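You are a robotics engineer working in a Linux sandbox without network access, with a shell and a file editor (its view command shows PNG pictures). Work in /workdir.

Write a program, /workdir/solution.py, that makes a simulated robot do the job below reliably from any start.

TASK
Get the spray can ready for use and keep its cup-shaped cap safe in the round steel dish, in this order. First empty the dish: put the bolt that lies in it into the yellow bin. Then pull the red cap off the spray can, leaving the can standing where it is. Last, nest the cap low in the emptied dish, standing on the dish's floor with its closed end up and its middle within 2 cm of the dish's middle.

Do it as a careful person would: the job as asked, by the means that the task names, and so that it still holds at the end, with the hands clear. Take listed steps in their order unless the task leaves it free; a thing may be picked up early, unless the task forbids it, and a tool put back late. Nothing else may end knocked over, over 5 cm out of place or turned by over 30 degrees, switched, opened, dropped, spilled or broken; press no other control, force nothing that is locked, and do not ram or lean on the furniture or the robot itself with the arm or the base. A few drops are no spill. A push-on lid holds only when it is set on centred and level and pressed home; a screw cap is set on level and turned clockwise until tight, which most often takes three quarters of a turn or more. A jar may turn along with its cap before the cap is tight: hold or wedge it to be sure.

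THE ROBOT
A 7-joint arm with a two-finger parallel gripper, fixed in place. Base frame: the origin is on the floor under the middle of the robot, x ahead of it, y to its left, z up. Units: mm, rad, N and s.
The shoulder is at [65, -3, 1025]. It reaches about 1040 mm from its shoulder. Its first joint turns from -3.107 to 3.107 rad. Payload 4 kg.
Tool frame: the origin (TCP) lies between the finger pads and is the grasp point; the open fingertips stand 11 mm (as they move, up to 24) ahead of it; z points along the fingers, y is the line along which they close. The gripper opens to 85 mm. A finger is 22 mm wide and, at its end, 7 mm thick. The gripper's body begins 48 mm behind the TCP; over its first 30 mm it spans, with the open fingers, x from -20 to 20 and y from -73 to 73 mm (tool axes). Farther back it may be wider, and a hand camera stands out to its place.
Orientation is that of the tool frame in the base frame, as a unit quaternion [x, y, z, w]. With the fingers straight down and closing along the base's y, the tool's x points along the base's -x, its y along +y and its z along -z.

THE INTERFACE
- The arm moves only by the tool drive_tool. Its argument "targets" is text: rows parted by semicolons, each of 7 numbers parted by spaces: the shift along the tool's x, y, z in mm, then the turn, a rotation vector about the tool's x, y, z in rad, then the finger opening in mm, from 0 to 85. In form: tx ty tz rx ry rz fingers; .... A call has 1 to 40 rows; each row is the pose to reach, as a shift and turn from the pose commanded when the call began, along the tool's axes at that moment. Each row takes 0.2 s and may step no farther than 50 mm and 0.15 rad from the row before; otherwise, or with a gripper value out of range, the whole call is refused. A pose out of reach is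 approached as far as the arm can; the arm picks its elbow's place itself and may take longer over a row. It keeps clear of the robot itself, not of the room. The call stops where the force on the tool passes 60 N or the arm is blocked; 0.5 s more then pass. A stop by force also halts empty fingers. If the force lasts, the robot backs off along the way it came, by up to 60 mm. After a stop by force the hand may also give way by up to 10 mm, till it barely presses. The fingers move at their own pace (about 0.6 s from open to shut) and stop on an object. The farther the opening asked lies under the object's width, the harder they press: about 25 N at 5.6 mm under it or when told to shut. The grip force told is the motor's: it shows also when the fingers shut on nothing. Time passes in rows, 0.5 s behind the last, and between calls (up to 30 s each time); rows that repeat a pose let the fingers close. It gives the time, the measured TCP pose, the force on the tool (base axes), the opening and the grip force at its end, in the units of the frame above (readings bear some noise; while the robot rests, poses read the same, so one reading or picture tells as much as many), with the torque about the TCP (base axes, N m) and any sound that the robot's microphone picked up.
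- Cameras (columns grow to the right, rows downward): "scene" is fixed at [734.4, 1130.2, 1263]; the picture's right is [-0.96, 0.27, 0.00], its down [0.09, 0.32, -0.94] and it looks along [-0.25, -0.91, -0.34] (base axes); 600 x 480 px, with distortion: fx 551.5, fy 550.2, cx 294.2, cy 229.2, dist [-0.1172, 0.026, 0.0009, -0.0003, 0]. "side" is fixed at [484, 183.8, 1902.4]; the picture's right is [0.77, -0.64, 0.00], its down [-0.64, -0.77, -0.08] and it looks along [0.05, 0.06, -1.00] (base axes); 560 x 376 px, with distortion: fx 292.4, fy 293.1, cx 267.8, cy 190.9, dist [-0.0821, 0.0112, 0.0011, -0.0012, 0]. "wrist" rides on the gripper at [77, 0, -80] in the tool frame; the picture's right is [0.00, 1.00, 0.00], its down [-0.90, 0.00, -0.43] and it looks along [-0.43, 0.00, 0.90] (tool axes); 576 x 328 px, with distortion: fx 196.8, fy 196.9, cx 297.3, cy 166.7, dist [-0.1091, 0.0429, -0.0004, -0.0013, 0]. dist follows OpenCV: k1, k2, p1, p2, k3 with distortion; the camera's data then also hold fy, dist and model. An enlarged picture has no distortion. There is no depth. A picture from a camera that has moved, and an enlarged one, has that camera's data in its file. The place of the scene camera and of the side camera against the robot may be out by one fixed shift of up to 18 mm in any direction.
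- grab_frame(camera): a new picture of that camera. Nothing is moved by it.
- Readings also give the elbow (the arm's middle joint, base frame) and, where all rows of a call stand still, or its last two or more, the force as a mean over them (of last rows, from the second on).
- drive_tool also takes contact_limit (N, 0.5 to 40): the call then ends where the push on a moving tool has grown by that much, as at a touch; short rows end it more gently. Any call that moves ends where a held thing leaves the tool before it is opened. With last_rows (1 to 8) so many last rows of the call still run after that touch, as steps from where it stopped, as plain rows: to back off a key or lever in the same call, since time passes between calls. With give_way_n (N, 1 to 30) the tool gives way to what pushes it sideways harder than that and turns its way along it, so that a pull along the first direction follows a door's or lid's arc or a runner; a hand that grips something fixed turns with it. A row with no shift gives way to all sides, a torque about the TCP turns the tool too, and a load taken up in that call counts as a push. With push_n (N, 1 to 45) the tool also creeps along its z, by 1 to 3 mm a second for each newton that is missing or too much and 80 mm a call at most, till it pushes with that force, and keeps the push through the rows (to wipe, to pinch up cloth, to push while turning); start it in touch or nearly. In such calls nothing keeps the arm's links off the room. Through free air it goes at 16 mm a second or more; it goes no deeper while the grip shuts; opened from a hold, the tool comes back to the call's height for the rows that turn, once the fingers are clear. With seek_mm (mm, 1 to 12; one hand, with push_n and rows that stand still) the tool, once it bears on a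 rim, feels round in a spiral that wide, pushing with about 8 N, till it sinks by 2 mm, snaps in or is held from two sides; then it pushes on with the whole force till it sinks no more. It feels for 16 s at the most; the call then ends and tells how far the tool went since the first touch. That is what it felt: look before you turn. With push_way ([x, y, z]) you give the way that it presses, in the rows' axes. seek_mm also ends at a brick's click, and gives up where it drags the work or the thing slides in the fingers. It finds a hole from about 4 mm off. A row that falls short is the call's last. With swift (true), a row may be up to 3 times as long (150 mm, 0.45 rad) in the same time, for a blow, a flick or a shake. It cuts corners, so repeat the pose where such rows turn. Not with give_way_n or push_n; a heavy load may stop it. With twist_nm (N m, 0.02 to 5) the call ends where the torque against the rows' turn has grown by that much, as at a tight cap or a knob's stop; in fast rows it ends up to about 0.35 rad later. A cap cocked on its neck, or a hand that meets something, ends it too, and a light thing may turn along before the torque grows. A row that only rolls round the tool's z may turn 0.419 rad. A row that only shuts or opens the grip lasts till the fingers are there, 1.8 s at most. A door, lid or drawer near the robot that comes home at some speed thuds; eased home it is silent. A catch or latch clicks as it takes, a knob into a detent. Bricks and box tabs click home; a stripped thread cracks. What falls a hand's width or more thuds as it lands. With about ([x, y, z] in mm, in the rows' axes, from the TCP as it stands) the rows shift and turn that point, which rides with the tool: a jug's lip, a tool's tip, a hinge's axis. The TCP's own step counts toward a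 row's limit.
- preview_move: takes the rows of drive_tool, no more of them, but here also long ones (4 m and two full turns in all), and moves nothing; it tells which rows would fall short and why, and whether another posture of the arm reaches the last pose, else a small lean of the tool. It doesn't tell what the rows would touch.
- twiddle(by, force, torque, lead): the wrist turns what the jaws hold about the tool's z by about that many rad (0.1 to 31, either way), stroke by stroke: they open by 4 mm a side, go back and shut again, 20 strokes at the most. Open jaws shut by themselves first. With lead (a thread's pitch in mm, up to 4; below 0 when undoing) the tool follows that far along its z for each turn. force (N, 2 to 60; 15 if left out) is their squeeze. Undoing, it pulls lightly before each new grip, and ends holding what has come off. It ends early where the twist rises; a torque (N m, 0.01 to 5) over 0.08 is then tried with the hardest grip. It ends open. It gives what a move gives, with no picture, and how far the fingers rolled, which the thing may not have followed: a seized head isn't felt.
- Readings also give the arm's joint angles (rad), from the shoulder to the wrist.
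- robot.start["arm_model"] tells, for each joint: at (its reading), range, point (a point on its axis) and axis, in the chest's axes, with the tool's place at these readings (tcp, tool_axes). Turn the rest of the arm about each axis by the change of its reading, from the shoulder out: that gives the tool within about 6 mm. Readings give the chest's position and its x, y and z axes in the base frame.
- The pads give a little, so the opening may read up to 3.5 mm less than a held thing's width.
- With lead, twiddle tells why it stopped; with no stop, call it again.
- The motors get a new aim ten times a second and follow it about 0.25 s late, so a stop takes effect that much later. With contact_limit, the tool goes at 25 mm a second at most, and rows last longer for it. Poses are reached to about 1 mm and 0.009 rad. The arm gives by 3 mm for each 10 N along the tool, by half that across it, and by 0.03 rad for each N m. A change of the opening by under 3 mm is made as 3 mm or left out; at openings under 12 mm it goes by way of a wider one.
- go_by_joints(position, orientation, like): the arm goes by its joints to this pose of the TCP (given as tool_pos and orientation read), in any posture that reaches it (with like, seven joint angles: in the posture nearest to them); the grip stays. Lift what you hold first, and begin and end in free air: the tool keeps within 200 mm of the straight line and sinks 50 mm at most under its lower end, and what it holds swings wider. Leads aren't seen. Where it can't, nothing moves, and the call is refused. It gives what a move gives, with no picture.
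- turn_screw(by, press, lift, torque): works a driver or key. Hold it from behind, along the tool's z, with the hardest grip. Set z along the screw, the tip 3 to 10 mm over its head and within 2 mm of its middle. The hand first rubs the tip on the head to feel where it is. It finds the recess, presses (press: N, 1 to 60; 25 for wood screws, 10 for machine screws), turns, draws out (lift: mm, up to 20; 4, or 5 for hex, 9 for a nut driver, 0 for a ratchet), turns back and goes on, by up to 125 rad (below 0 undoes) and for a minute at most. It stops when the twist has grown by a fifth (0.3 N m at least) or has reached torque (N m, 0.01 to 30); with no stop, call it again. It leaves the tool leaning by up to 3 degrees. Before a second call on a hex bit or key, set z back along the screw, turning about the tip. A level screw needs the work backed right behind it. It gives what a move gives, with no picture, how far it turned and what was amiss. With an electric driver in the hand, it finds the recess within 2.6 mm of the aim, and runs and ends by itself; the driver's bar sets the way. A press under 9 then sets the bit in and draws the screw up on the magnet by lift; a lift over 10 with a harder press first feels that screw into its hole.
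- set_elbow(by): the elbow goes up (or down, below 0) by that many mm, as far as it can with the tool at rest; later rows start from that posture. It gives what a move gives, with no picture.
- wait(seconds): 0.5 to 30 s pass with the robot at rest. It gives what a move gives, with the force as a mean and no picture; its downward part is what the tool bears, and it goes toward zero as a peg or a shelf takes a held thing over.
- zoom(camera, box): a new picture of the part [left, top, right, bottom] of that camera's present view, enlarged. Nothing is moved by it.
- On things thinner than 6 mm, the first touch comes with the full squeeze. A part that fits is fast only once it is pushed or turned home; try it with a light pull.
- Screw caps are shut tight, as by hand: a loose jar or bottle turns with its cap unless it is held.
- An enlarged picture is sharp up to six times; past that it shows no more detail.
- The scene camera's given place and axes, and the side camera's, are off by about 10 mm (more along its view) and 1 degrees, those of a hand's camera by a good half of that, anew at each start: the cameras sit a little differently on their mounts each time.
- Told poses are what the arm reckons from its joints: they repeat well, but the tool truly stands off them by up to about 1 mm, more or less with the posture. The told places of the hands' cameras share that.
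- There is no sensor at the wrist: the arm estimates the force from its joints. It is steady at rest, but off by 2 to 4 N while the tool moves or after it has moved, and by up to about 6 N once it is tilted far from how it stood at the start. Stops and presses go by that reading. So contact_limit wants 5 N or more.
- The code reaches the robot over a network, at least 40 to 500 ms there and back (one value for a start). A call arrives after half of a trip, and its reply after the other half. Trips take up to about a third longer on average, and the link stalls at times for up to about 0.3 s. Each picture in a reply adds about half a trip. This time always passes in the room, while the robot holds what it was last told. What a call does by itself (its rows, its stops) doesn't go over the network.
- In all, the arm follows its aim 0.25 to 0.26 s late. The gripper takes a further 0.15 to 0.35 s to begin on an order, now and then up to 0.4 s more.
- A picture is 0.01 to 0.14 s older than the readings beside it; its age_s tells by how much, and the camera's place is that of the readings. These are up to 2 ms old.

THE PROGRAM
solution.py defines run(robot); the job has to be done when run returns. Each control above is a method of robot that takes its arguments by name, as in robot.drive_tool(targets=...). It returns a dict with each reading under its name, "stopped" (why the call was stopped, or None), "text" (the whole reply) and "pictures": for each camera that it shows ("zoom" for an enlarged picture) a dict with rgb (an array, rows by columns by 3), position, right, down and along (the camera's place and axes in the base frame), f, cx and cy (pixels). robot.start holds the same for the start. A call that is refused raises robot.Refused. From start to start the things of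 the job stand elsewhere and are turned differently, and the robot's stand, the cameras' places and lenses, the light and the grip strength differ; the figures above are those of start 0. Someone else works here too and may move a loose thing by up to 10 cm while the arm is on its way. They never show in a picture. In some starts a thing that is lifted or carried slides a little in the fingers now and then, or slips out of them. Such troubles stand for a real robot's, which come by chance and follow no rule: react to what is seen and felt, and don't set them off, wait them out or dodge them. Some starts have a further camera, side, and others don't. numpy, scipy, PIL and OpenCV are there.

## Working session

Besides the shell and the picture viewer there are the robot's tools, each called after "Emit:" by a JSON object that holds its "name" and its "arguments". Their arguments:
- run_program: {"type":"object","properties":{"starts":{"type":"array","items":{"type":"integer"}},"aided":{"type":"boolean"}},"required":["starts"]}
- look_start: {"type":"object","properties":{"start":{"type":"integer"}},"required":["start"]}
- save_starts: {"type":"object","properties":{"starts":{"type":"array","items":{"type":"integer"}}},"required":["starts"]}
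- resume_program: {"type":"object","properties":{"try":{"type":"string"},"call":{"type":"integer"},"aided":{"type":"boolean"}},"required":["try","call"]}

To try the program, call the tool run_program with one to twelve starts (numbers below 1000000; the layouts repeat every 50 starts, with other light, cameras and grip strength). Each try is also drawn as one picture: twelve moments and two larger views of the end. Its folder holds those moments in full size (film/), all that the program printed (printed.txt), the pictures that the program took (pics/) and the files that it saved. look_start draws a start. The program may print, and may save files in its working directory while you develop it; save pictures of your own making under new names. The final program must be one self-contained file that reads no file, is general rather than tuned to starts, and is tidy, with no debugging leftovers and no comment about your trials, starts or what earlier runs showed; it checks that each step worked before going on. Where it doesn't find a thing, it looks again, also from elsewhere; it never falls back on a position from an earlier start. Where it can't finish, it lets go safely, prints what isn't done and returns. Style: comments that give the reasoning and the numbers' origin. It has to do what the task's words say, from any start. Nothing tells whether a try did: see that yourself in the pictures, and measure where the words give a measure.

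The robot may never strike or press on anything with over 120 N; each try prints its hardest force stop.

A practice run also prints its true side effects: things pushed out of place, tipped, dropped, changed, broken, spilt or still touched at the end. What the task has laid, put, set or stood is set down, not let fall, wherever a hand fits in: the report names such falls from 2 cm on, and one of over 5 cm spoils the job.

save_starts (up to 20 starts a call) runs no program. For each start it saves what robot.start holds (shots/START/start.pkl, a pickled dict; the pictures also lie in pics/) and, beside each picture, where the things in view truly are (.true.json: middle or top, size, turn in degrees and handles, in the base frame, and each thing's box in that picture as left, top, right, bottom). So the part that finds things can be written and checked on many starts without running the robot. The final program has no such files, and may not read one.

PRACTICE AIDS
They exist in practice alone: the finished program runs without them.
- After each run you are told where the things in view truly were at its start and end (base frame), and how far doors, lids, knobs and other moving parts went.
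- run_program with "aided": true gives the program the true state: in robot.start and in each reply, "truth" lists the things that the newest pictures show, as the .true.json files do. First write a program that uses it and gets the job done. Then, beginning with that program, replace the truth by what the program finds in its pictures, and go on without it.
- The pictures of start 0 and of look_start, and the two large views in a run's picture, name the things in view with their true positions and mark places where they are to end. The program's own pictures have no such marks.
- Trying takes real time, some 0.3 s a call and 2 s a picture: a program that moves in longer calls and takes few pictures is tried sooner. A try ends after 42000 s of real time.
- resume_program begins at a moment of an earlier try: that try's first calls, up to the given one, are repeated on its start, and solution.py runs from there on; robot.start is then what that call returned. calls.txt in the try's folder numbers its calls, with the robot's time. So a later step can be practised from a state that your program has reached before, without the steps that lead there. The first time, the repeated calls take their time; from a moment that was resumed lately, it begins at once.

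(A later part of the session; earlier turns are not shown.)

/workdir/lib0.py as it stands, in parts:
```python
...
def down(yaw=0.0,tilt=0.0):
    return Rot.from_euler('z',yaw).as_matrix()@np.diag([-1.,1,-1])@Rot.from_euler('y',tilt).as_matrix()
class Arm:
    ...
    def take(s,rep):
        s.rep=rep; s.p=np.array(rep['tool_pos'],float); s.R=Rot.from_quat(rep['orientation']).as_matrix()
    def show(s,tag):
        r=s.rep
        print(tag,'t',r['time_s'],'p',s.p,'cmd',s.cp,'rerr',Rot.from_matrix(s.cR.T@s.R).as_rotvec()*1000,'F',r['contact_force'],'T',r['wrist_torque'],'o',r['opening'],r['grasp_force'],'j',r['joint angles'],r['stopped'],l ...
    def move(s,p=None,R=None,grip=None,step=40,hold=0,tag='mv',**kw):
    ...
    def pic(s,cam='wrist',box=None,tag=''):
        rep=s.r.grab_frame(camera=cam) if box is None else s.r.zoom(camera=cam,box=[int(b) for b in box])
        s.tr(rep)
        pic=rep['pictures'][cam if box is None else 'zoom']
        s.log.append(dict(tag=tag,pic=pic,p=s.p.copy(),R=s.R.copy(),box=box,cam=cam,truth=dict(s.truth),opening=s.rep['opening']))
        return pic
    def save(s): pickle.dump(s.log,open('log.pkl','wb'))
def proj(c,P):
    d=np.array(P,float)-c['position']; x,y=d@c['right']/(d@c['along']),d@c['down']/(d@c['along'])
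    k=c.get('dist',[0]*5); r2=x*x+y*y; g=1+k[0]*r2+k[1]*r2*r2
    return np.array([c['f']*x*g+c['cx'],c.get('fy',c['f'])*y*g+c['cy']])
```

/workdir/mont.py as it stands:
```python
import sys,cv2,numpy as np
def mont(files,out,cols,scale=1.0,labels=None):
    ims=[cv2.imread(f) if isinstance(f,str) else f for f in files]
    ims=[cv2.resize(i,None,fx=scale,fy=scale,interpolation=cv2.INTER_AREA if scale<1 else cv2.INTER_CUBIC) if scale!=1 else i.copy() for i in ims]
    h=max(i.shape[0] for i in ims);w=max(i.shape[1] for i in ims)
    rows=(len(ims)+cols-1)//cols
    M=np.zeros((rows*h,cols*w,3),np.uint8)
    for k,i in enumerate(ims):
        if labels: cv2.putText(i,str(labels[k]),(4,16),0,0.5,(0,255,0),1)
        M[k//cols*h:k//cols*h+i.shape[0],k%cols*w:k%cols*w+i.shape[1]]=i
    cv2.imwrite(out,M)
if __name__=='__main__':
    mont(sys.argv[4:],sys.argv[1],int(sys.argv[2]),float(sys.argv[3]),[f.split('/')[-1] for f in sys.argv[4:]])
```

View /workdir/runs/003_start0/film.png

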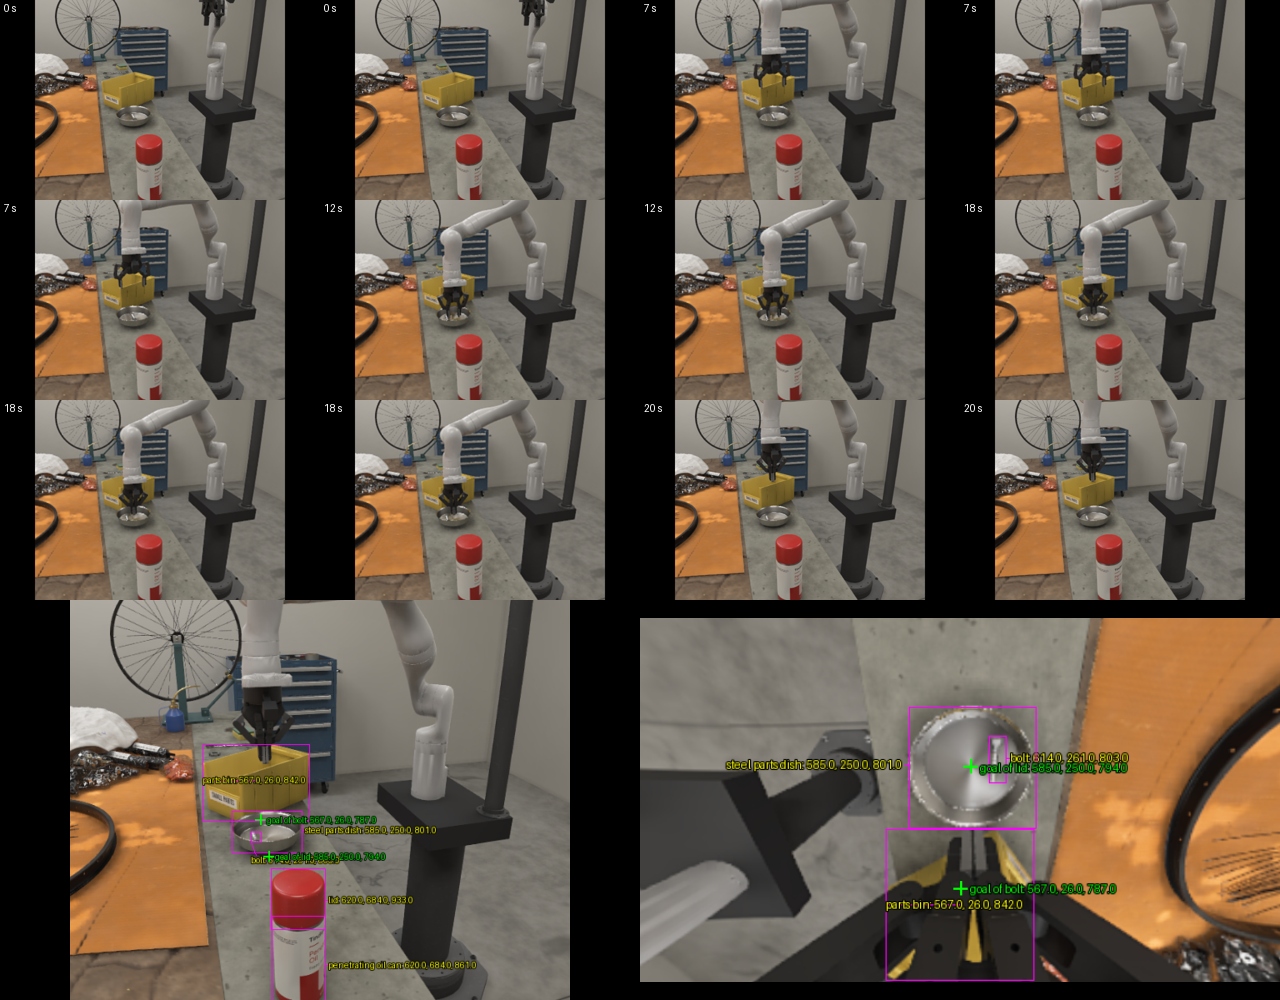

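```bash
cd /workdir; python3 mont.py v/a.png 3 1 runs/003_start0/pics/0{02_wrist,03_zoom,04_zoom,06_wrist,07_zoom,10_wrist,11_zoom,13_wrist,15_wrist,19_wrist,20_zoom,26_wrist}.png; python3 -c "
import pickle
for e in pickle.load(open('runs/003_start0/log.pkl','rb')): print(e['tag'],e['truth']['bolt']['centre'],e['box'],e['pic']['rgb'].shape,e['pic']['f'],e['pic']['cx'],e['pic']['cy'])"
```

```text
survey [585.0, 250.0, 803.0] None (328, 576, 3) 196.8 297.3 166.7
full [585.0, 250.0, 803.0] [0, 0, 576, 328] (326, 576, 3) 184.4 293.1 165.8
dishz [585.0, 250.0, 803.0] [np.float64(268.83994985583433), np.float64(95.28589182595562), np.float64(364.83994985583433), np.float64(191.28589182595562)] (326, 576, 3) 654.6 223.3 244.5
dish950 [585.0, 250.0, 803.0] None (328, 576, 3) 196.8 297.3 166.7
dishz [585.0, 250.0, 803.0] [np.float64(217.18948863238512), np.float64(62.1746790877861), np.float64(377.1894886323851), np.float64(222.1746790877861)] (326, 576, 3) 386.7 288.1 214.9
dish950 [585.0, 250.0, 803.0] None (328, 576, 3) 196.8 297.3 166.7
dishz [585.0, 250.0, 803.0] [np.float64(218.08355444276708), np.float64(61.54761693739107), np.float64(378.0835544427671), np.float64(221.54761693739107)] (326, 576, 3) 386.2 285.9 216.8
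850 [613.0, 261.0, 803.0] None (328, 576, 3) 196.8 297.3 166.7
touch [614.0, 261.0, 803.0] None (328, 576, 3) 196.8 297.3 166.7
grip [614.0, 261.0, 803.0] None (328, 576, 3) 196.8 297.3 166.7
 [614.0, 261.0, 803.0] [np.float64(171.8175842150708), np.float64(218.8731017577344), np.float64(311.81758421507084), np.float64(358.8731017577344)] (479, 600, 3) 1860.6 481.6 38.2
lifted [614.0, 261.0, 803.0] None (328, 576, 3) 196.8 297.3 166.7
```

View /workdir/v/a.png

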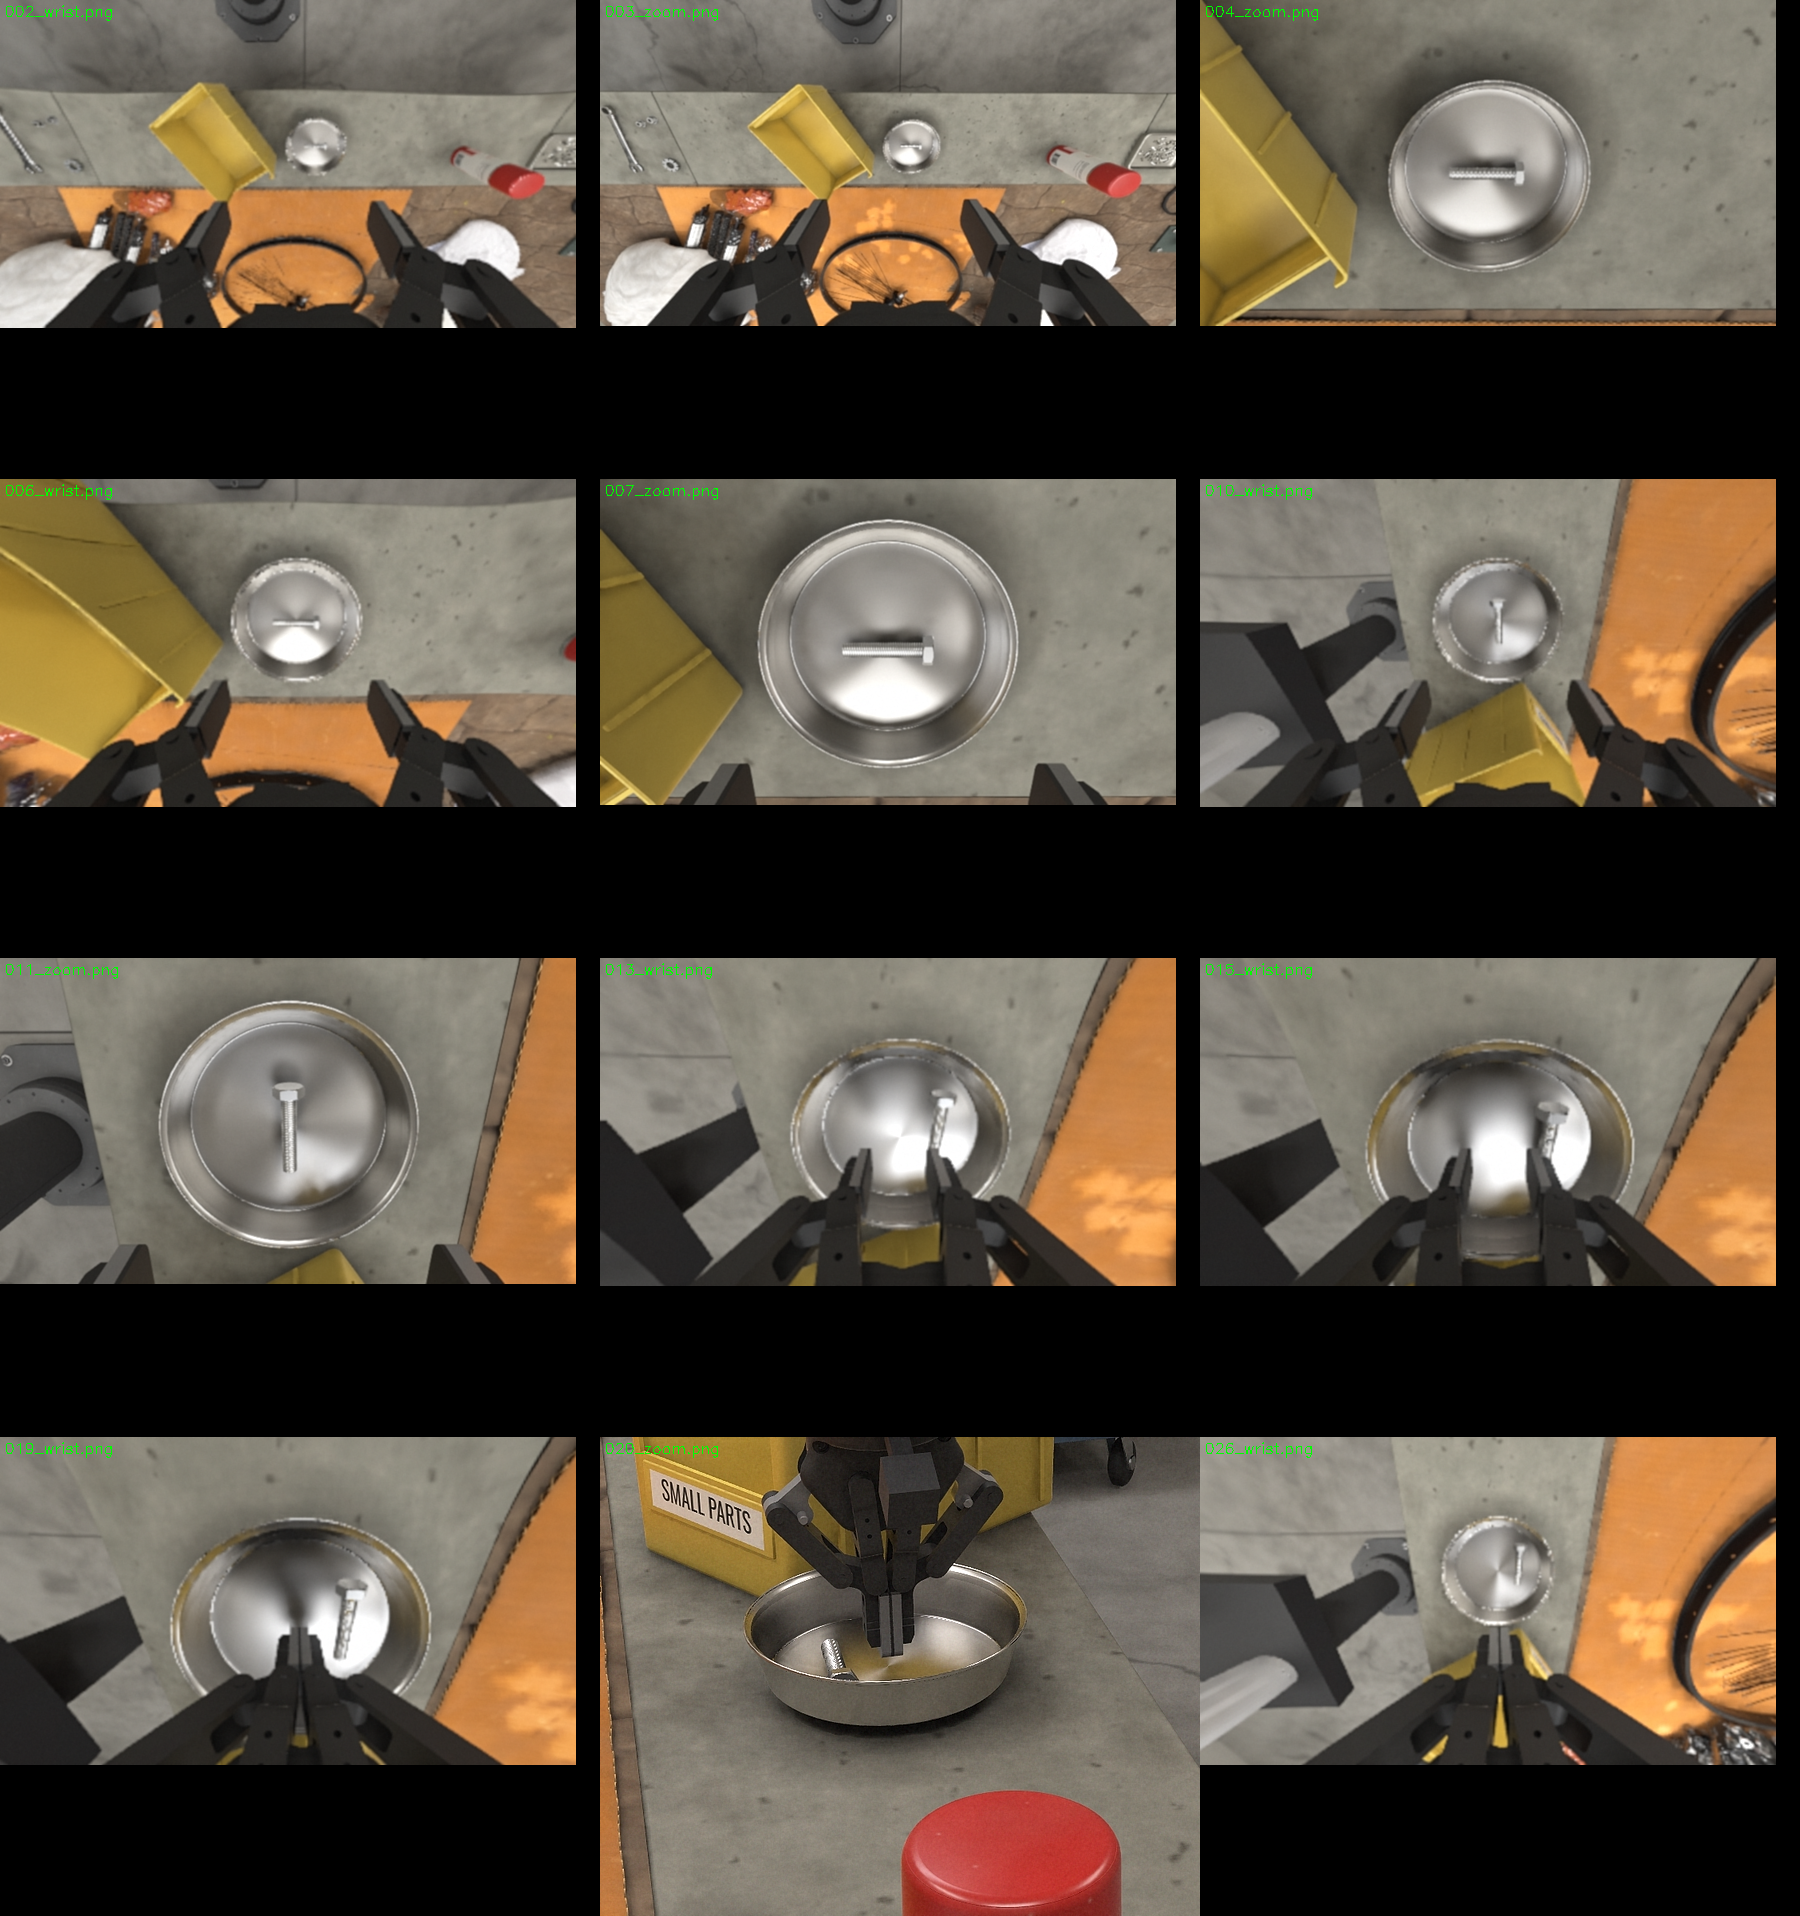

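```bash
cd /workdir; cat > e2.py <<'E'
def wrap(x,c=0,p=np.pi): return (x-c+p/2)%p-p/2+c
def run(robot):
    a=Arm(robot)
    T=a.truth
    ps=robot.start['pictures']['scene']
    def sc(P,h=70):
        u=proj(ps,P); u=np.clip(u,[h,h*.8],[600-h,480-h*.8]); a.pic('scene',box=[u[0]-h,u[1]-h*.8,u[0]+h,u[1]+h*.8])
    a.move([500,200,1150],down()); a.pic()
    for z in (950,860,860):
        B=np.array(T['bolt']['centre']); yaw=wrap(np.radians(T['bolt']['yaw']),-np.pi/2)
        a.move([*B[:2],z],down(yaw),grip=35); a.pic()
    a.move([*B[:2],805],contact_limit=6,step=5,tag='touch')
    a.move(a.cp+[0,0,3])
    a.move(grip=0,hold=3,tag='grip'); a.pic(box=[150,80,450,250]); sc(B+[0,0,30])
    for i in range(3): a.move(a.cp+[0,0,4],hold=2)
    a.move([*a.cp[:2],1000]); a.pic(); print(T['bolt'])
    b=T['parts bin']; c=np.array(b['centre']); yaw=wrap(np.radians(b['yaw']+90),-np.pi/2)
    a.move([*c[:2],1000],down(yaw)); a.pic(); a.pic(box=[0,0,576,328])
    b=T['parts bin']; c=np.array(b['centre']); yaw=wrap(np.radians(b['yaw']+90),-np.pi/2)
    a.move([*c[:2],950],down(yaw)); a.pic()
    a.move([*c[:2],790],contact_limit=6,step=10,tag='touch'); a.pic(); sc(c+[0,0,60]); 
    u=proj(robot.start['pictures']['side'],c); a.pic('side',box=[u[0]-70,u[1]-50,u[0]+70,u[1]+50])
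    a.move(grip=25,hold=2); a.move([*c[:2],1100]); a.pic(); print(T['bolt'],T['parts bin'])
    for z in (1100,1000,1000):
        C=np.array(T['lid']['centre']); a.move([*C[:2],z],down(-0.0),grip=85); a.pic(); a.pic(box=[150,60,450,230])
    a.move([*C[:2],945],contact_limit=8,step=10,tag='down'); a.pic()
    a.move(grip=0,hold=4,tag='grip'); a.pic(); sc(C,90)
    for i in range(10):
        a.move(a.cp+[0,0,3],hold=2,tag='pull'); a.pic(); print(T['lid'],T['penetrating oil can'])
    sc(C,90)
    a.save()
E
cat lib0.py e2.py > solution.py
```

```text
(no output)
```

Emit:
{"name": "run_program", "arguments": {"starts": [0], "aided": true}}

```text
start 0: the program ran to its end; ended at 55 s after 65 calls; force stops 0; side effects: none; picture: runs/004_start0/film.png
truly, at the start (base frame, mm): bolt middle [585.0, 250.0, 803.0], turned -90.0 degrees; parts bin middle [567.0, 26.0, 842.0], turned 123.0 degrees; penetrating oil can middle [620.0, 684.0, 861.0], turned -120.0 degrees; lid middle [620.0, 684.0, 933.0], turned -120.0 degrees; parts dish top [585.0, 250.0, 794.0], turned -90.0 degrees
truly, at the end (base frame, mm): bolt middle [552.0, -4.0, 791.0], turned 64.0 degrees; parts bin middle [567.0, 26.0, 843.0], turned 123.0 degrees; penetrating oil can middle [620.0, 684.0, 861.0], turned -120.0 degrees; lid middle [620.0, 684.0, 933.0], turned -120.0 degrees; parts dish top [585.0, 250.0, 794.0], turned -90.0 degrees; steel parts dish middle [585.0, 250.0, 801.0], turned -90.0 degrees
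162.0], 'yaw': -120.0, 'tilt': 0, 'foot_top_z': [780.0, 941.0]}
pull t 50.0 p [590.9 333.2 961.8] cmd [620. 684. 963.] rerr [   0.     -2.16 1368.22] F [0.1, 0.8, -1.0] T [0.08, -0.03, -0.03] o 0.0 20.0 j [0.654, 0.843, 0.257, 0.843, -0.192, 1.471, 1.312] None [] None
{'name': 'lid', 'centre': [620.0, 684.0, 933.0], 'size': [66.0, 66.0, 46.0], 'yaw': -120.0, 'tilt': 0, 'foot_top_z': [910.0, 956.0]} {'name': 'penetrating oil can', 'centre': [620.0, 684.0, 861.0], 'size': [66.0, 66.0, 162.0], 'yaw': -120.0, 'tilt': 0, 'foot_top_z': [780.0, 941.0]}
pull t 51.2 p [590.7 333.1 965.2] cmd [620. 684. 966.] rerr [   0.     -2.16 1368.22] F [-1.3, -0.2, -0.8] T [0.25, -0.23, 0.02] o 0.0 20.1 j [0.653, 0.843, 0.257, 0.836, -0.192, 1.48, 1.311] None [] None
{'name': 'lid', 'centre': [620.0, 684.0, 933.0], 'size': [66.0, 66.0, 46.0], 'yaw': -120.0, 'tilt': 0, 'foot_top_z': [910.0, 956.0]} {'name': 'penetrating oil can', 'centre': [620.0, 684.0, 861.0], 'size': [66.0, 66.0, 162.0], 'yaw': -120.0, 'tilt': 0, 'foot_top_z': [780.0, 941.0]}
pull t 52.5 p [590.8 333.1 968.1] cmd [620. 684. 969.] rerr [   0.     -2.16 1368.22] F [-0.7, -0.5, -0.9] T [0.33, -0.16, 0.03] o 0.0 20.0 j [0.653, 0.841, 0.257, 0.829, -0.19, 1.489, 1.309] None [] None
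{'name': 'lid', 'centre': [620.0, 684.0, 933.0], 'size': [66.0, 66.0, 46.0], 'yaw': -120.0, 'tilt': 0, 'foot_top_z': [910.0, 956.0]} {'name': 'penetrating oil can', 'centre': [620.0, 684.0, 861.0], 'size': [66.0, 66.0, 162.0], 'yaw': -120.0, 'tilt': 0, 'foot_top_z': [780.0, 941.0]}
pull t 53.8 p [591.1 332.5 971.2] cmd [620. 684. 972.] rerr [   0.     -2.16 1368.22] F [-0.9, -0.1, 0.3] T [0.22, -0.17, 0.0] o 0.0 20.2 j [0.651, 0.84, 0.255, 0.82, -0.19, 1.497, 1.311] None [] None
{'name': 'lid', 'centre': [620.0, 684.0, 933.0], 'size': [66.0, 66.0, 46.0], 'yaw': -120.0, 'tilt': 0, 'foot_top_z': [910.0, 956.0]} {'name': 'penetrating oil can', 'centre': [620.0, 684.0, 861.0], 'size': [66.0, 66.0, 162.0], 'yaw': -120.0, 'tilt': 0, 'foot_top_z': [780.0, 941.0]}
pull t 55.1 p [591.1 332.5 974.3] cmd [620. 684. 975.] rerr [   0.     -2.16 1368.22] F [-0.6, -1.9, -0.9] T [0.39, -0.17, -0.05] o 0.0 20.4 j [0.649, 0.84, 0.255, 0.813, -0.19, 1.506, 1.309] None [] None
{'name': 'lid', 'centre': [620.0, 684.0, 933.0], 'size': [66.0, 66.0, 46.0], 'yaw': -120.0, 'tilt': 0, 'foot_top_z': [910.0, 956.0]} {'name': 'penetrating oil can', 'centre': [620.0, 684.0, 861.0], 'size': [66.0, 66.0, 162.0], 'yaw': -120.0, 'tilt': 0, 'foot_top_z': [780.0, 941.0]}
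```

```bash
cd /workdir; cut -c1-360 runs/004_start0/printed.txt | head -30; ls runs/004_start0/pics/*.png | head -40 | xargs -n1 basename | tr '\n' ' '; python3 mont.py v/a.png 4 0.8 $(ls runs/004_start0/pics/*.png | sed -n 5,20p)
```

```text
mv t 2.7 p [ 499.6  201.1 1149.6] cmd [ 500.  200. 1150.] rerr [0. 2. 0.] F [-1.4, 0.3, -1.8] T [0.16, -0.26, -0.05] o 85.2 0.1 j [0.579, 0.426, 0.283, 0.991, -0.119, 1.74, 2.803] None [] None
mv t 5.9 p [584.4 251.2 950.4] cmd [585. 250. 950.] rerr [ 2.83  0.   -2.83] F [-1.4, -0.7, -0.2] T [0.24, -0.29, -0.03] o 35.1 0.1 j [0.719, 0.763, 0.586, 1.122, -0.401, 1.367, 1.388] None [] None
mv t 7.9 p [585.1 250.9 859.9] cmd [585. 250. 860.] rerr [ 2.83  0.   -2.83] F [-2.1, -0.5, 0.3] T [0.2, -0.31, -0.06] o 35.1 0.0 j [0.719, 0.85, 0.552, 1.26, -0.445, 1.154, 1.431] None [] None
mv t 8.8 p [585.  250.9 859.8] cmd [585. 250. 860.] rerr [ 4.24 -1.41 -2.83] F [-2.1, -0.5, 0.3] T [0.2, -0.3, -0.06] o 35.1 0.0 j [0.719, 0.85, 0.552, 1.26, -0.445, 1.154, 1.431] None [] None
touch t 11.7 p [585.2 250.9 817.4] cmd [585.2 250.9 817.4] rerr [0. 0. 0.] F [-0.9, -0.8, 2.8] T [0.24, -0.13, 0.04] o 35.1 0.2 j [0.705, 0.901, 0.515, 1.3, -0.459, 1.059, 1.445] stopped in row 11: the force on the tool changed by as much as was asked; the commanded pose now lies on the row's line, as far along as the tool got [] None
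mv t 12.4 p [584.9 250.9 819.8] cmd [585.2 250.9 820.4] rerr [-2.83 -0.    0.  ] F [-0.6, -0.2, 0.4] T [0.19, -0.15, 0.04] o 35.7 0.0 j [0.705, 0.895, 0.517, 1.3, -0.457, 1.063, 1.443] None [] None
grip t 14.4 p [585.  250.7 819.8] cmd [585.2 250.9 820.4] rerr [-1.42  1.41 -0.  ] F [-0.5, -0.3, 0.5] T [0.2, -0.13, 0.04] o 9.6 24.4 j [0.705, 0.895, 0.517, 1.3, -0.457, 1.065, 1.443] None [] None
mv t 15.8 p [584.9 250.6 823.8] cmd [585.2 250.9 824.4] rerr [-2.83 -0.    0.  ] F [-1.3, -0.6, -1.0] T [0.28, -0.24, 0.06] o 9.6 24.6 j [0.705, 0.89, 0.517, 1.297, -0.454, 1.072, 1.44] None [] None
mv t 16.9 p [584.7 250.4 827.6] cmd [585.2 250.9 828.4] rerr [-2.83 -0.    0.  ] F [-0.1, -1.2, 0.6] T [0.33, -0.05, 0.0] o 9.6 25.1 j [0.707, 0.885, 0.518, 1.295, -0.45, 1.079, 1.438] None [] None
mv t 18.1 p [584.9 250.4 832.2] cmd [585.2 250.9 832.4] rerr [-2.83 -0.    0.  ] F [0.5, 1.0, 0.1] T [0.0, 0.12, 0.02] o 9.6 24.5 j [0.707, 0.878, 0.518, 1.292, -0.445, 1.087, 1.435] None [] None
mv t 20.4 p [583.7 249.9 998.1] cmd [ 585.2  250.9 1000. ] rerr [0. 0. 0.] F [-1.0, 0.2, -0.6] T [0.18, -0.14, -0.06] o 9.6 25.3 j [0.695, 0.726, 0.562, 1.019, -0.363, 1.487, 1.351] None [] None
{'name': 'bolt', 'centre': [583.0, 250.0, 981.0], 'size': [58.0, 20.0, 17.0], 'yaw': -91.0, 'tilt': 1, 'foot_top_z': [972.0, 990.0]}
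mv t 22.9 p [564.9  25.5 998.1] cmd [ 567.   26. 1000.] rerr [0.78 4.4  4.53] F [0.4, 1.0, -0.6] T [-0.01, 0.05, 0.09] o 9.6 25.1 j [0.525, 0.588, 0.836, 1.37, -0.436, 1.368, 0.881] None [] None
mv t 24.8 p [565.6  26.4 948.9] cmd [567.  26. 950.] rerr [0.78 4.4  2.05] F [-1.1, -0.4, 0.1] T [0.28, -0.16, 0.02] o 9.6 24.7 j [0.527, 0.637, 0.822, 1.463, -0.48, 1.248, 0.923] None [] None
touch t 26.5 p [566.   26.3 920.3] cmd [566.   26.3 920.3] rerr [0. 0. 0.] F [-1.3, 0.3, 1.3] T [0.2, -0.27, -0.01] o 0.0 17.8 j [0.515, 0.667, 0.796, 1.508, -0.503, 1.178, 0.942] stopped in row 3: the held thing left the tool; the commanded pose is now the measured one [] None
mv t 29.2 p [565.6  25.2 919.5] cmd [566.   26.3 920.3] rerr [0. 0. 0.] F [-0.3, 0.2, 1.9] T [0.2, -0.12, -0.05] o 24.9 0.1 j [0.513, 0.667, 0.796, 1.511, -0.503, 1.175, 0.946] None [] None
mv t 30.8 p [ 566.3   24.9 1098.9] cmd [ 567.   26. 1100.] rerr [-0.57  1.92 -0.  ] F [-1.0, -1.4, -0.3] T [0.33, -0.26, -0.02] o 24.9 0.1 j [0.475, 0.539, 0.831, 1.093, -0.394, 1.655, 0.817] None [] None
{'name': 'bolt', 'centre': [552.0, -4.0, 791.0], 'size': [58.0, 20.0, 17.0], 'yaw': 64.0, 'tilt': 60, 'foot_top_z': [777.0, 806.0]} {'name': 'parts bin', 'centre': [567.0, 26.0, 843.0], 'size': [150.0, 235.0, 125.0], 'yaw': 123.0, 'tilt': 0, 'foot_top_z': [780.0, 905.0], 'handles': [[662.0, 89.0, 845.0]]}
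mv t 33.8 p [ 590.7  332.1 1099.4] cmd [ 620.  684. 1100.] rerr [  -2.16   -2.16 1368.22] F [-0.3, 0.1, 0.0] T [0.28, -0.07, -0.35] o 85.2 0.1 j [0.576, 0.96, 0.274, 0.133, -0.253, 2.051, 1.239] None [] None
mv t 35.5 p [590.6 332.8 999.2] cmd [ 620.  684. 1000.] rerr [   0.      0.   1368.22] F [-0.1, 1.2, 0.8] T [-0.02, -0.05, -0.03] o 85.2 0.0 j [0.649, 0.836, 0.272, 0.74, -0.201, 1.583, 1.307] None [] None
mv t 36.5 p [590.8 332.8 999.2] cmd [ 620.  684. 1000.] rerr [  -2.16   -2.16 1368.22] F [0.3, 1.3, 1.1] T [-0.03, -0.01, -0.02] o 85.2 0.0 j [0.649, 0.836, 0.272, 0.74, -0.202, 1.583, 1.307] None [] None
down t 39.5 p [590.7 333.2 944.3] cmd [620. 684. 945.] rerr [   0.      0.   1366.67] F [-1.3, -0.5, 1.9] T [0.25, -0.27, -0.06] o 85.2 0.0 j [0.658, 0.852, 0.258, 0.885, -0.195, 1.424, 1.318] None [] None
grip t 42.2 p [590.7 333.1 944.5] cmd [620. 684. 945.] rerr [   0.      0.   1368.22] F [-1.3, -0.5, 1.9] T [0.26, -0.25, -0.05] o 0.0 20.0 j [0.658, 0.852, 0.258, 0.885, -0.195, 1.424, 1.318] None [] None
pull t 43.5 p [590.8 333.1 946.4] cmd [620. 684. 948.] rerr [   0.     -2.16 1368.22] F [1.0, -0.3, -0.3] T [0.16, 0.07, -0.1] o 0.0 19.8 j [0.658, 0.85, 0.258, 0.88, -0.195, 1.429, 1.316] None [] None
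{'name': 'lid', 'centre': [620.0, 684.0, 933.0], 'size': [66.0, 66.0, 46.0], 'yaw': -120.0, 'tilt': 0, 'foot_top_z': [910.0, 956.0]} {'name': 'penetrating oil can', 'centre': [620.0, 684.0, 861.0], 'size': [66.0, 66.0, 162.0], 'yaw': -120.0, 'tilt': 0, 'foot_top_z': [780.0, 941.0]}
pull t 44.8 p [591.  333.2 949.8] cmd [620. 684. 951.] rerr [   0.     -2.16 1368.22] F [-1.4, -1.1, -1.3] T [0.3, -0.26, -0.1] o 0.0 20.0 j [0.656, 0.848, 0.258, 0.873, -0.194, 1.438, 1.316] None [] None
{'name': 'lid', 'centre': [620.0, 684.0, 933.0], 'size': [66.0, 66.0, 46.0], 'yaw': -120.0, 'tilt': 0, 'foot_top_z': [910.0, 956.0]} {'name': 'penetrating oil can', 'centre': [620.0, 684.0, 861.0], 'size': [66.0, 66.0, 162.0], 'yaw': -120.0, 'tilt': 0, 'foot_top_z': [780.0, 941.0]}
pull t 46.1 p [590.8 333.1 952.8] cmd [620. 684. 954.] rerr [   0.      0.   1368.22] F [0.3, -0.2, -1.4] T [0.16, -0.08, -0.06] o 0.0 20.0 j [0.656, 0.846, 0.258, 0.866, -0.194, 1.447, 1.314] None [] None
{'name': 'lid', 'centre': [620.0, 684.0, 933.0], 'size': [66.0, 66.0, 46.0], 'yaw': -120.0, 'tilt': 0, 'foot_top_z': [910.0, 956.0]} {'name': 'penetrating oil can', 'centre': [620.0, 684.0, 861.0], 'size': [66.0, 66.0, 162.0], 'yaw': -120.0, 'tilt': 0, 'foot_top_z': [780.0, 941.0]}
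pull t 47.4 p [590.7 333.2 955.7] cmd [620. 684. 957.] rerr [   0.      0.   1368.22] F [-0.2, 0.1, -0.8] T [0.19, -0.05, -0.05] o 0.0 20.1 j [0.656, 0.846, 0.257, 0.859, -0.194, 1.454, 1.314] None [] None
000_scene.png 000_side.png 000_wrist.png 002_wrist.png 005_wrist.png 007_wrist.png 009_wrist.png 014_zoom.png 015_zoom.png 021_wrist.png 024_wrist.png 025_zoom.png 027_wrist.png 029_wrist.png 030_zoom.png 031_zoom.png 035_wrist.png 037_wrist.png 038_zoom.png 041_wrist.png 042_zoom.png 044_wrist.png 045_zoom.png 047_wrist.png 050_wrist.png 051_zoom.png 053_wrist.png 055_wrist.png 057_wrist.png 060_wrist.png 062_wrist.png 064_wrist.png 066_wrist.png 069_wrist.png 071_wrist.png 073_wrist.png 074_zoom.png 
```

View /workdir/v/a.png

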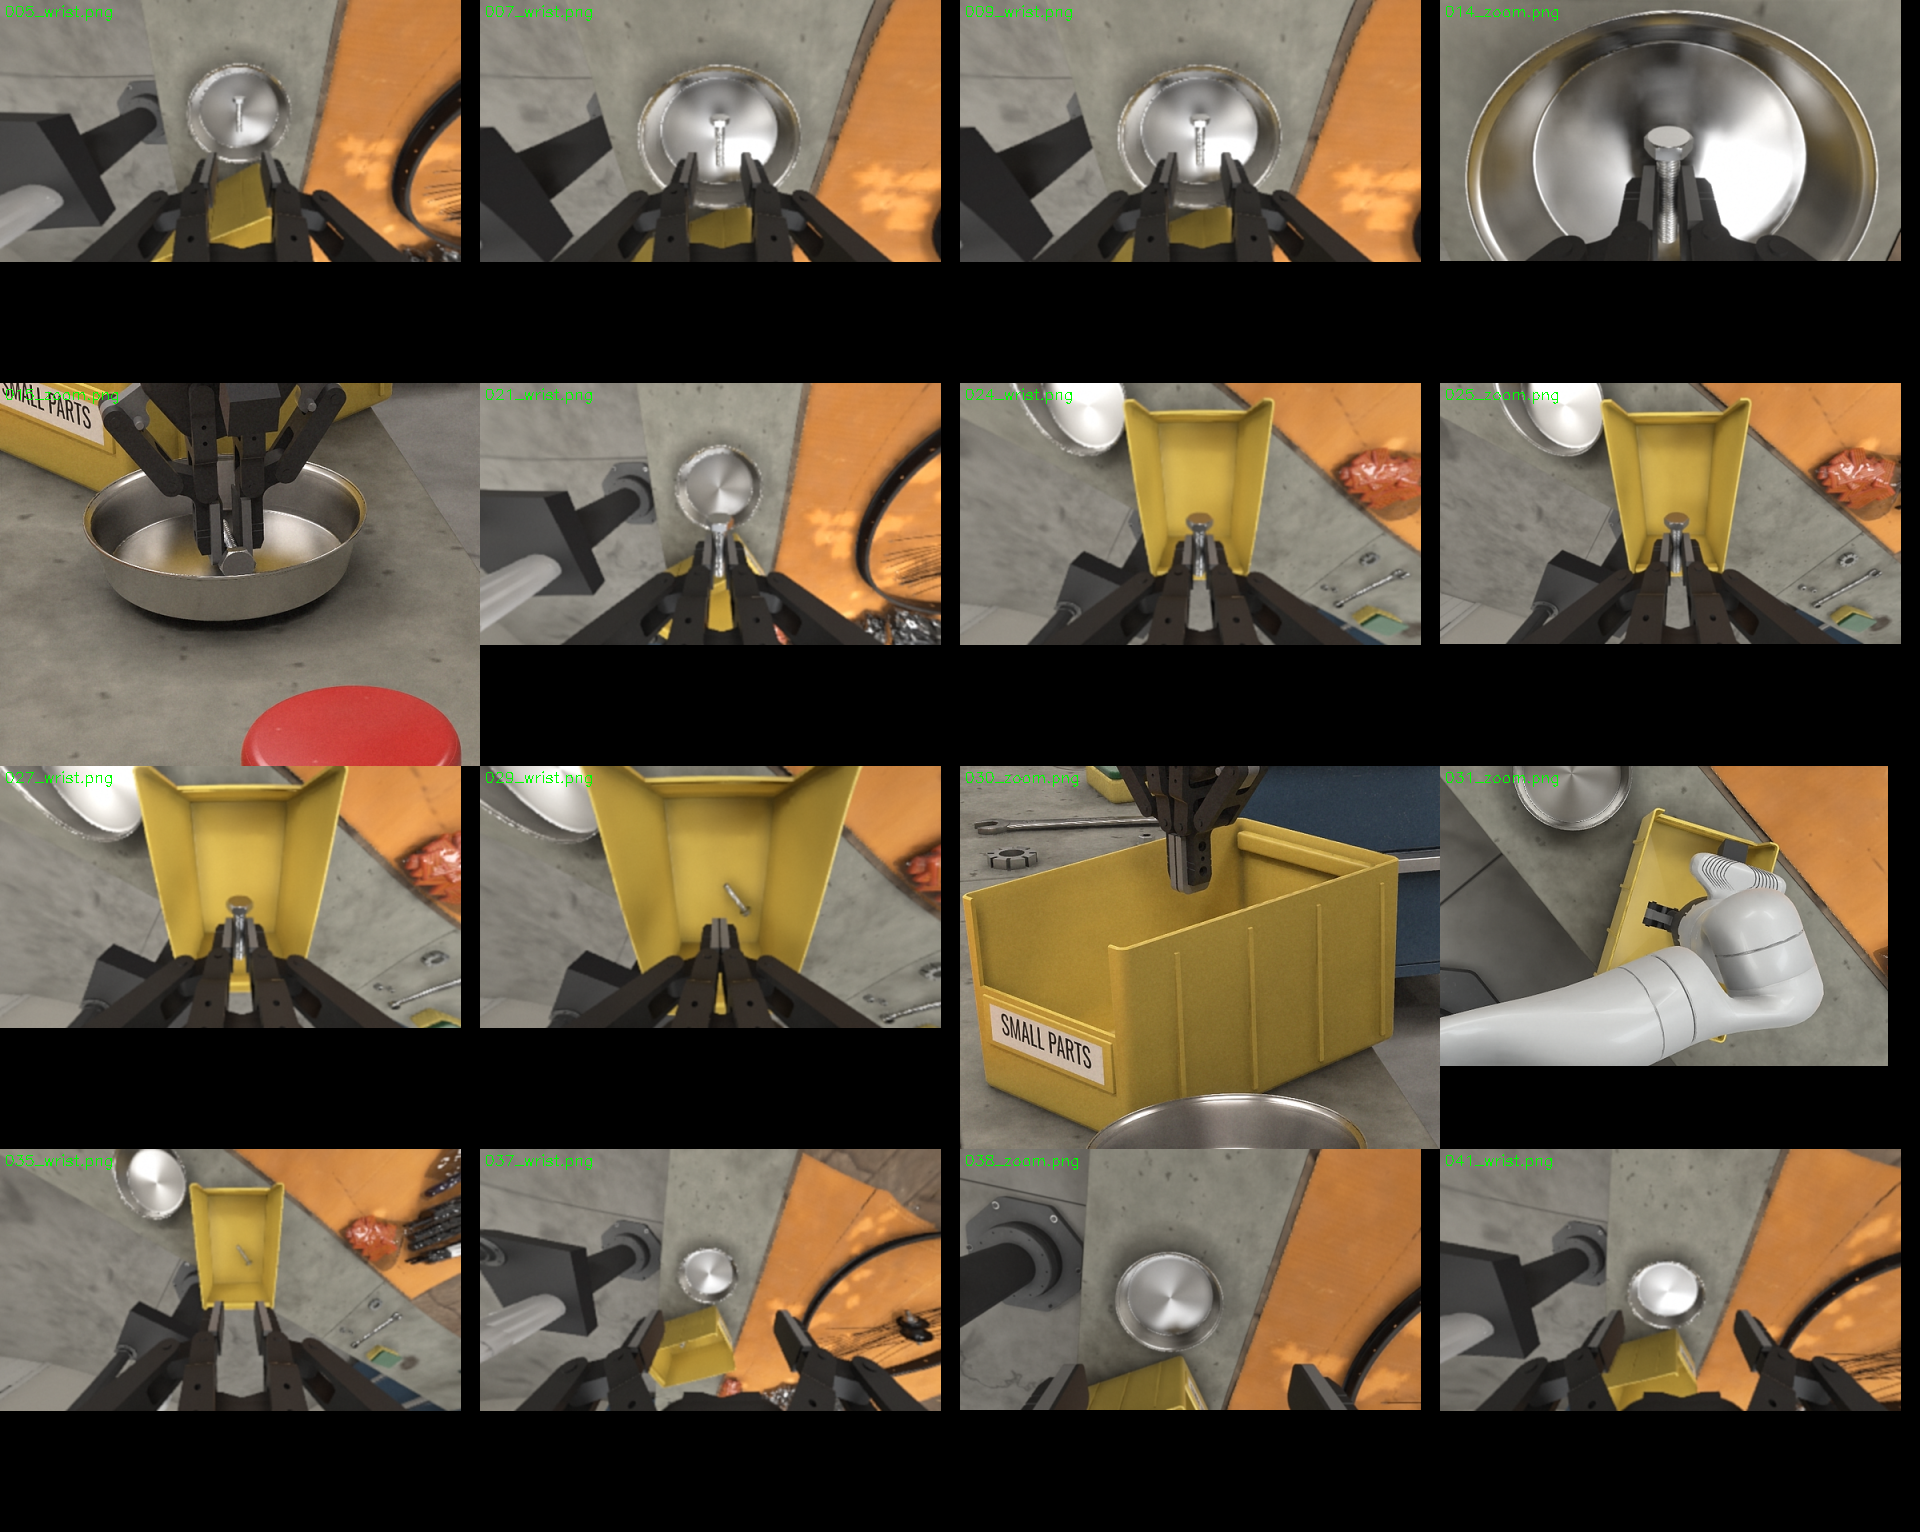

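```bash
cd /workdir; cat >> lib0.py <<'E'
def hand(az,tilt=0.0):
    z=np.array([np.sin(tilt)*np.cos(az),np.sin(tilt)*np.sin(az),-np.cos(tilt)]); x=np.array([np.cos(tilt)*np.cos(az),np.cos(tilt)*np.sin(az),np.sin(tilt)])
    return np.c_[x,np.cross(z,x),z]
def gbj(a,p,R,like):
    rep=a.r.go_by_joints(position=[float(x) for x in p],orientation=[float(x) for x in Rot.from_matrix(R).as_quat()],like=like); a.take(rep); a.cp,a.cR=np.array(p,float),R; a.show('gbj')
E
cat > e3.py <<'E'
def run(robot):
    a=Arm(robot)
    T=a.truth
    ps=robot.start['pictures']['scene']
    def sc(P,h=70):
        u=proj(ps,P); u=np.clip(u,[h,h*.8],[600-h,480-h*.8]); a.pic('scene',box=[u[0]-h,u[1]-h*.8,u[0]+h,u[1]+h*.8])
    gbj(a,[500,200,1150],hand(0),[0.4,0.4,0,1.0,0,1.7,-0.4]); a.pic(box=[0,0,576,328])
    C=np.array(T['lid']['centre']); az=np.arctan2(C[1],C[0]-60); R=hand(az,np.radians(45))
    for d in (130,70,70):
        C=np.array(T['lid']['centre']); G=C+[0,0,4]; a.move(G-R[:,2]*d+[0,0,15],R,grip=85); a.pic(box=[100,0,476,214])
    a.move(G,contact_limit=8,step=10,tag='down'); a.pic()
    a.move(grip=0,hold=4,tag='grip'); a.pic(); sc(C,90)
    for i in range(10):
        a.move(a.cp+[0,0,3],hold=2,tag='pull')
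        if i%3==0: a.pic('scene'); print(T['lid'],T['penetrating oil can'])
    sc(C,90)
    a.save()
E
cat lib0.py e3.py > solution.py
```

```text
(no output)
```

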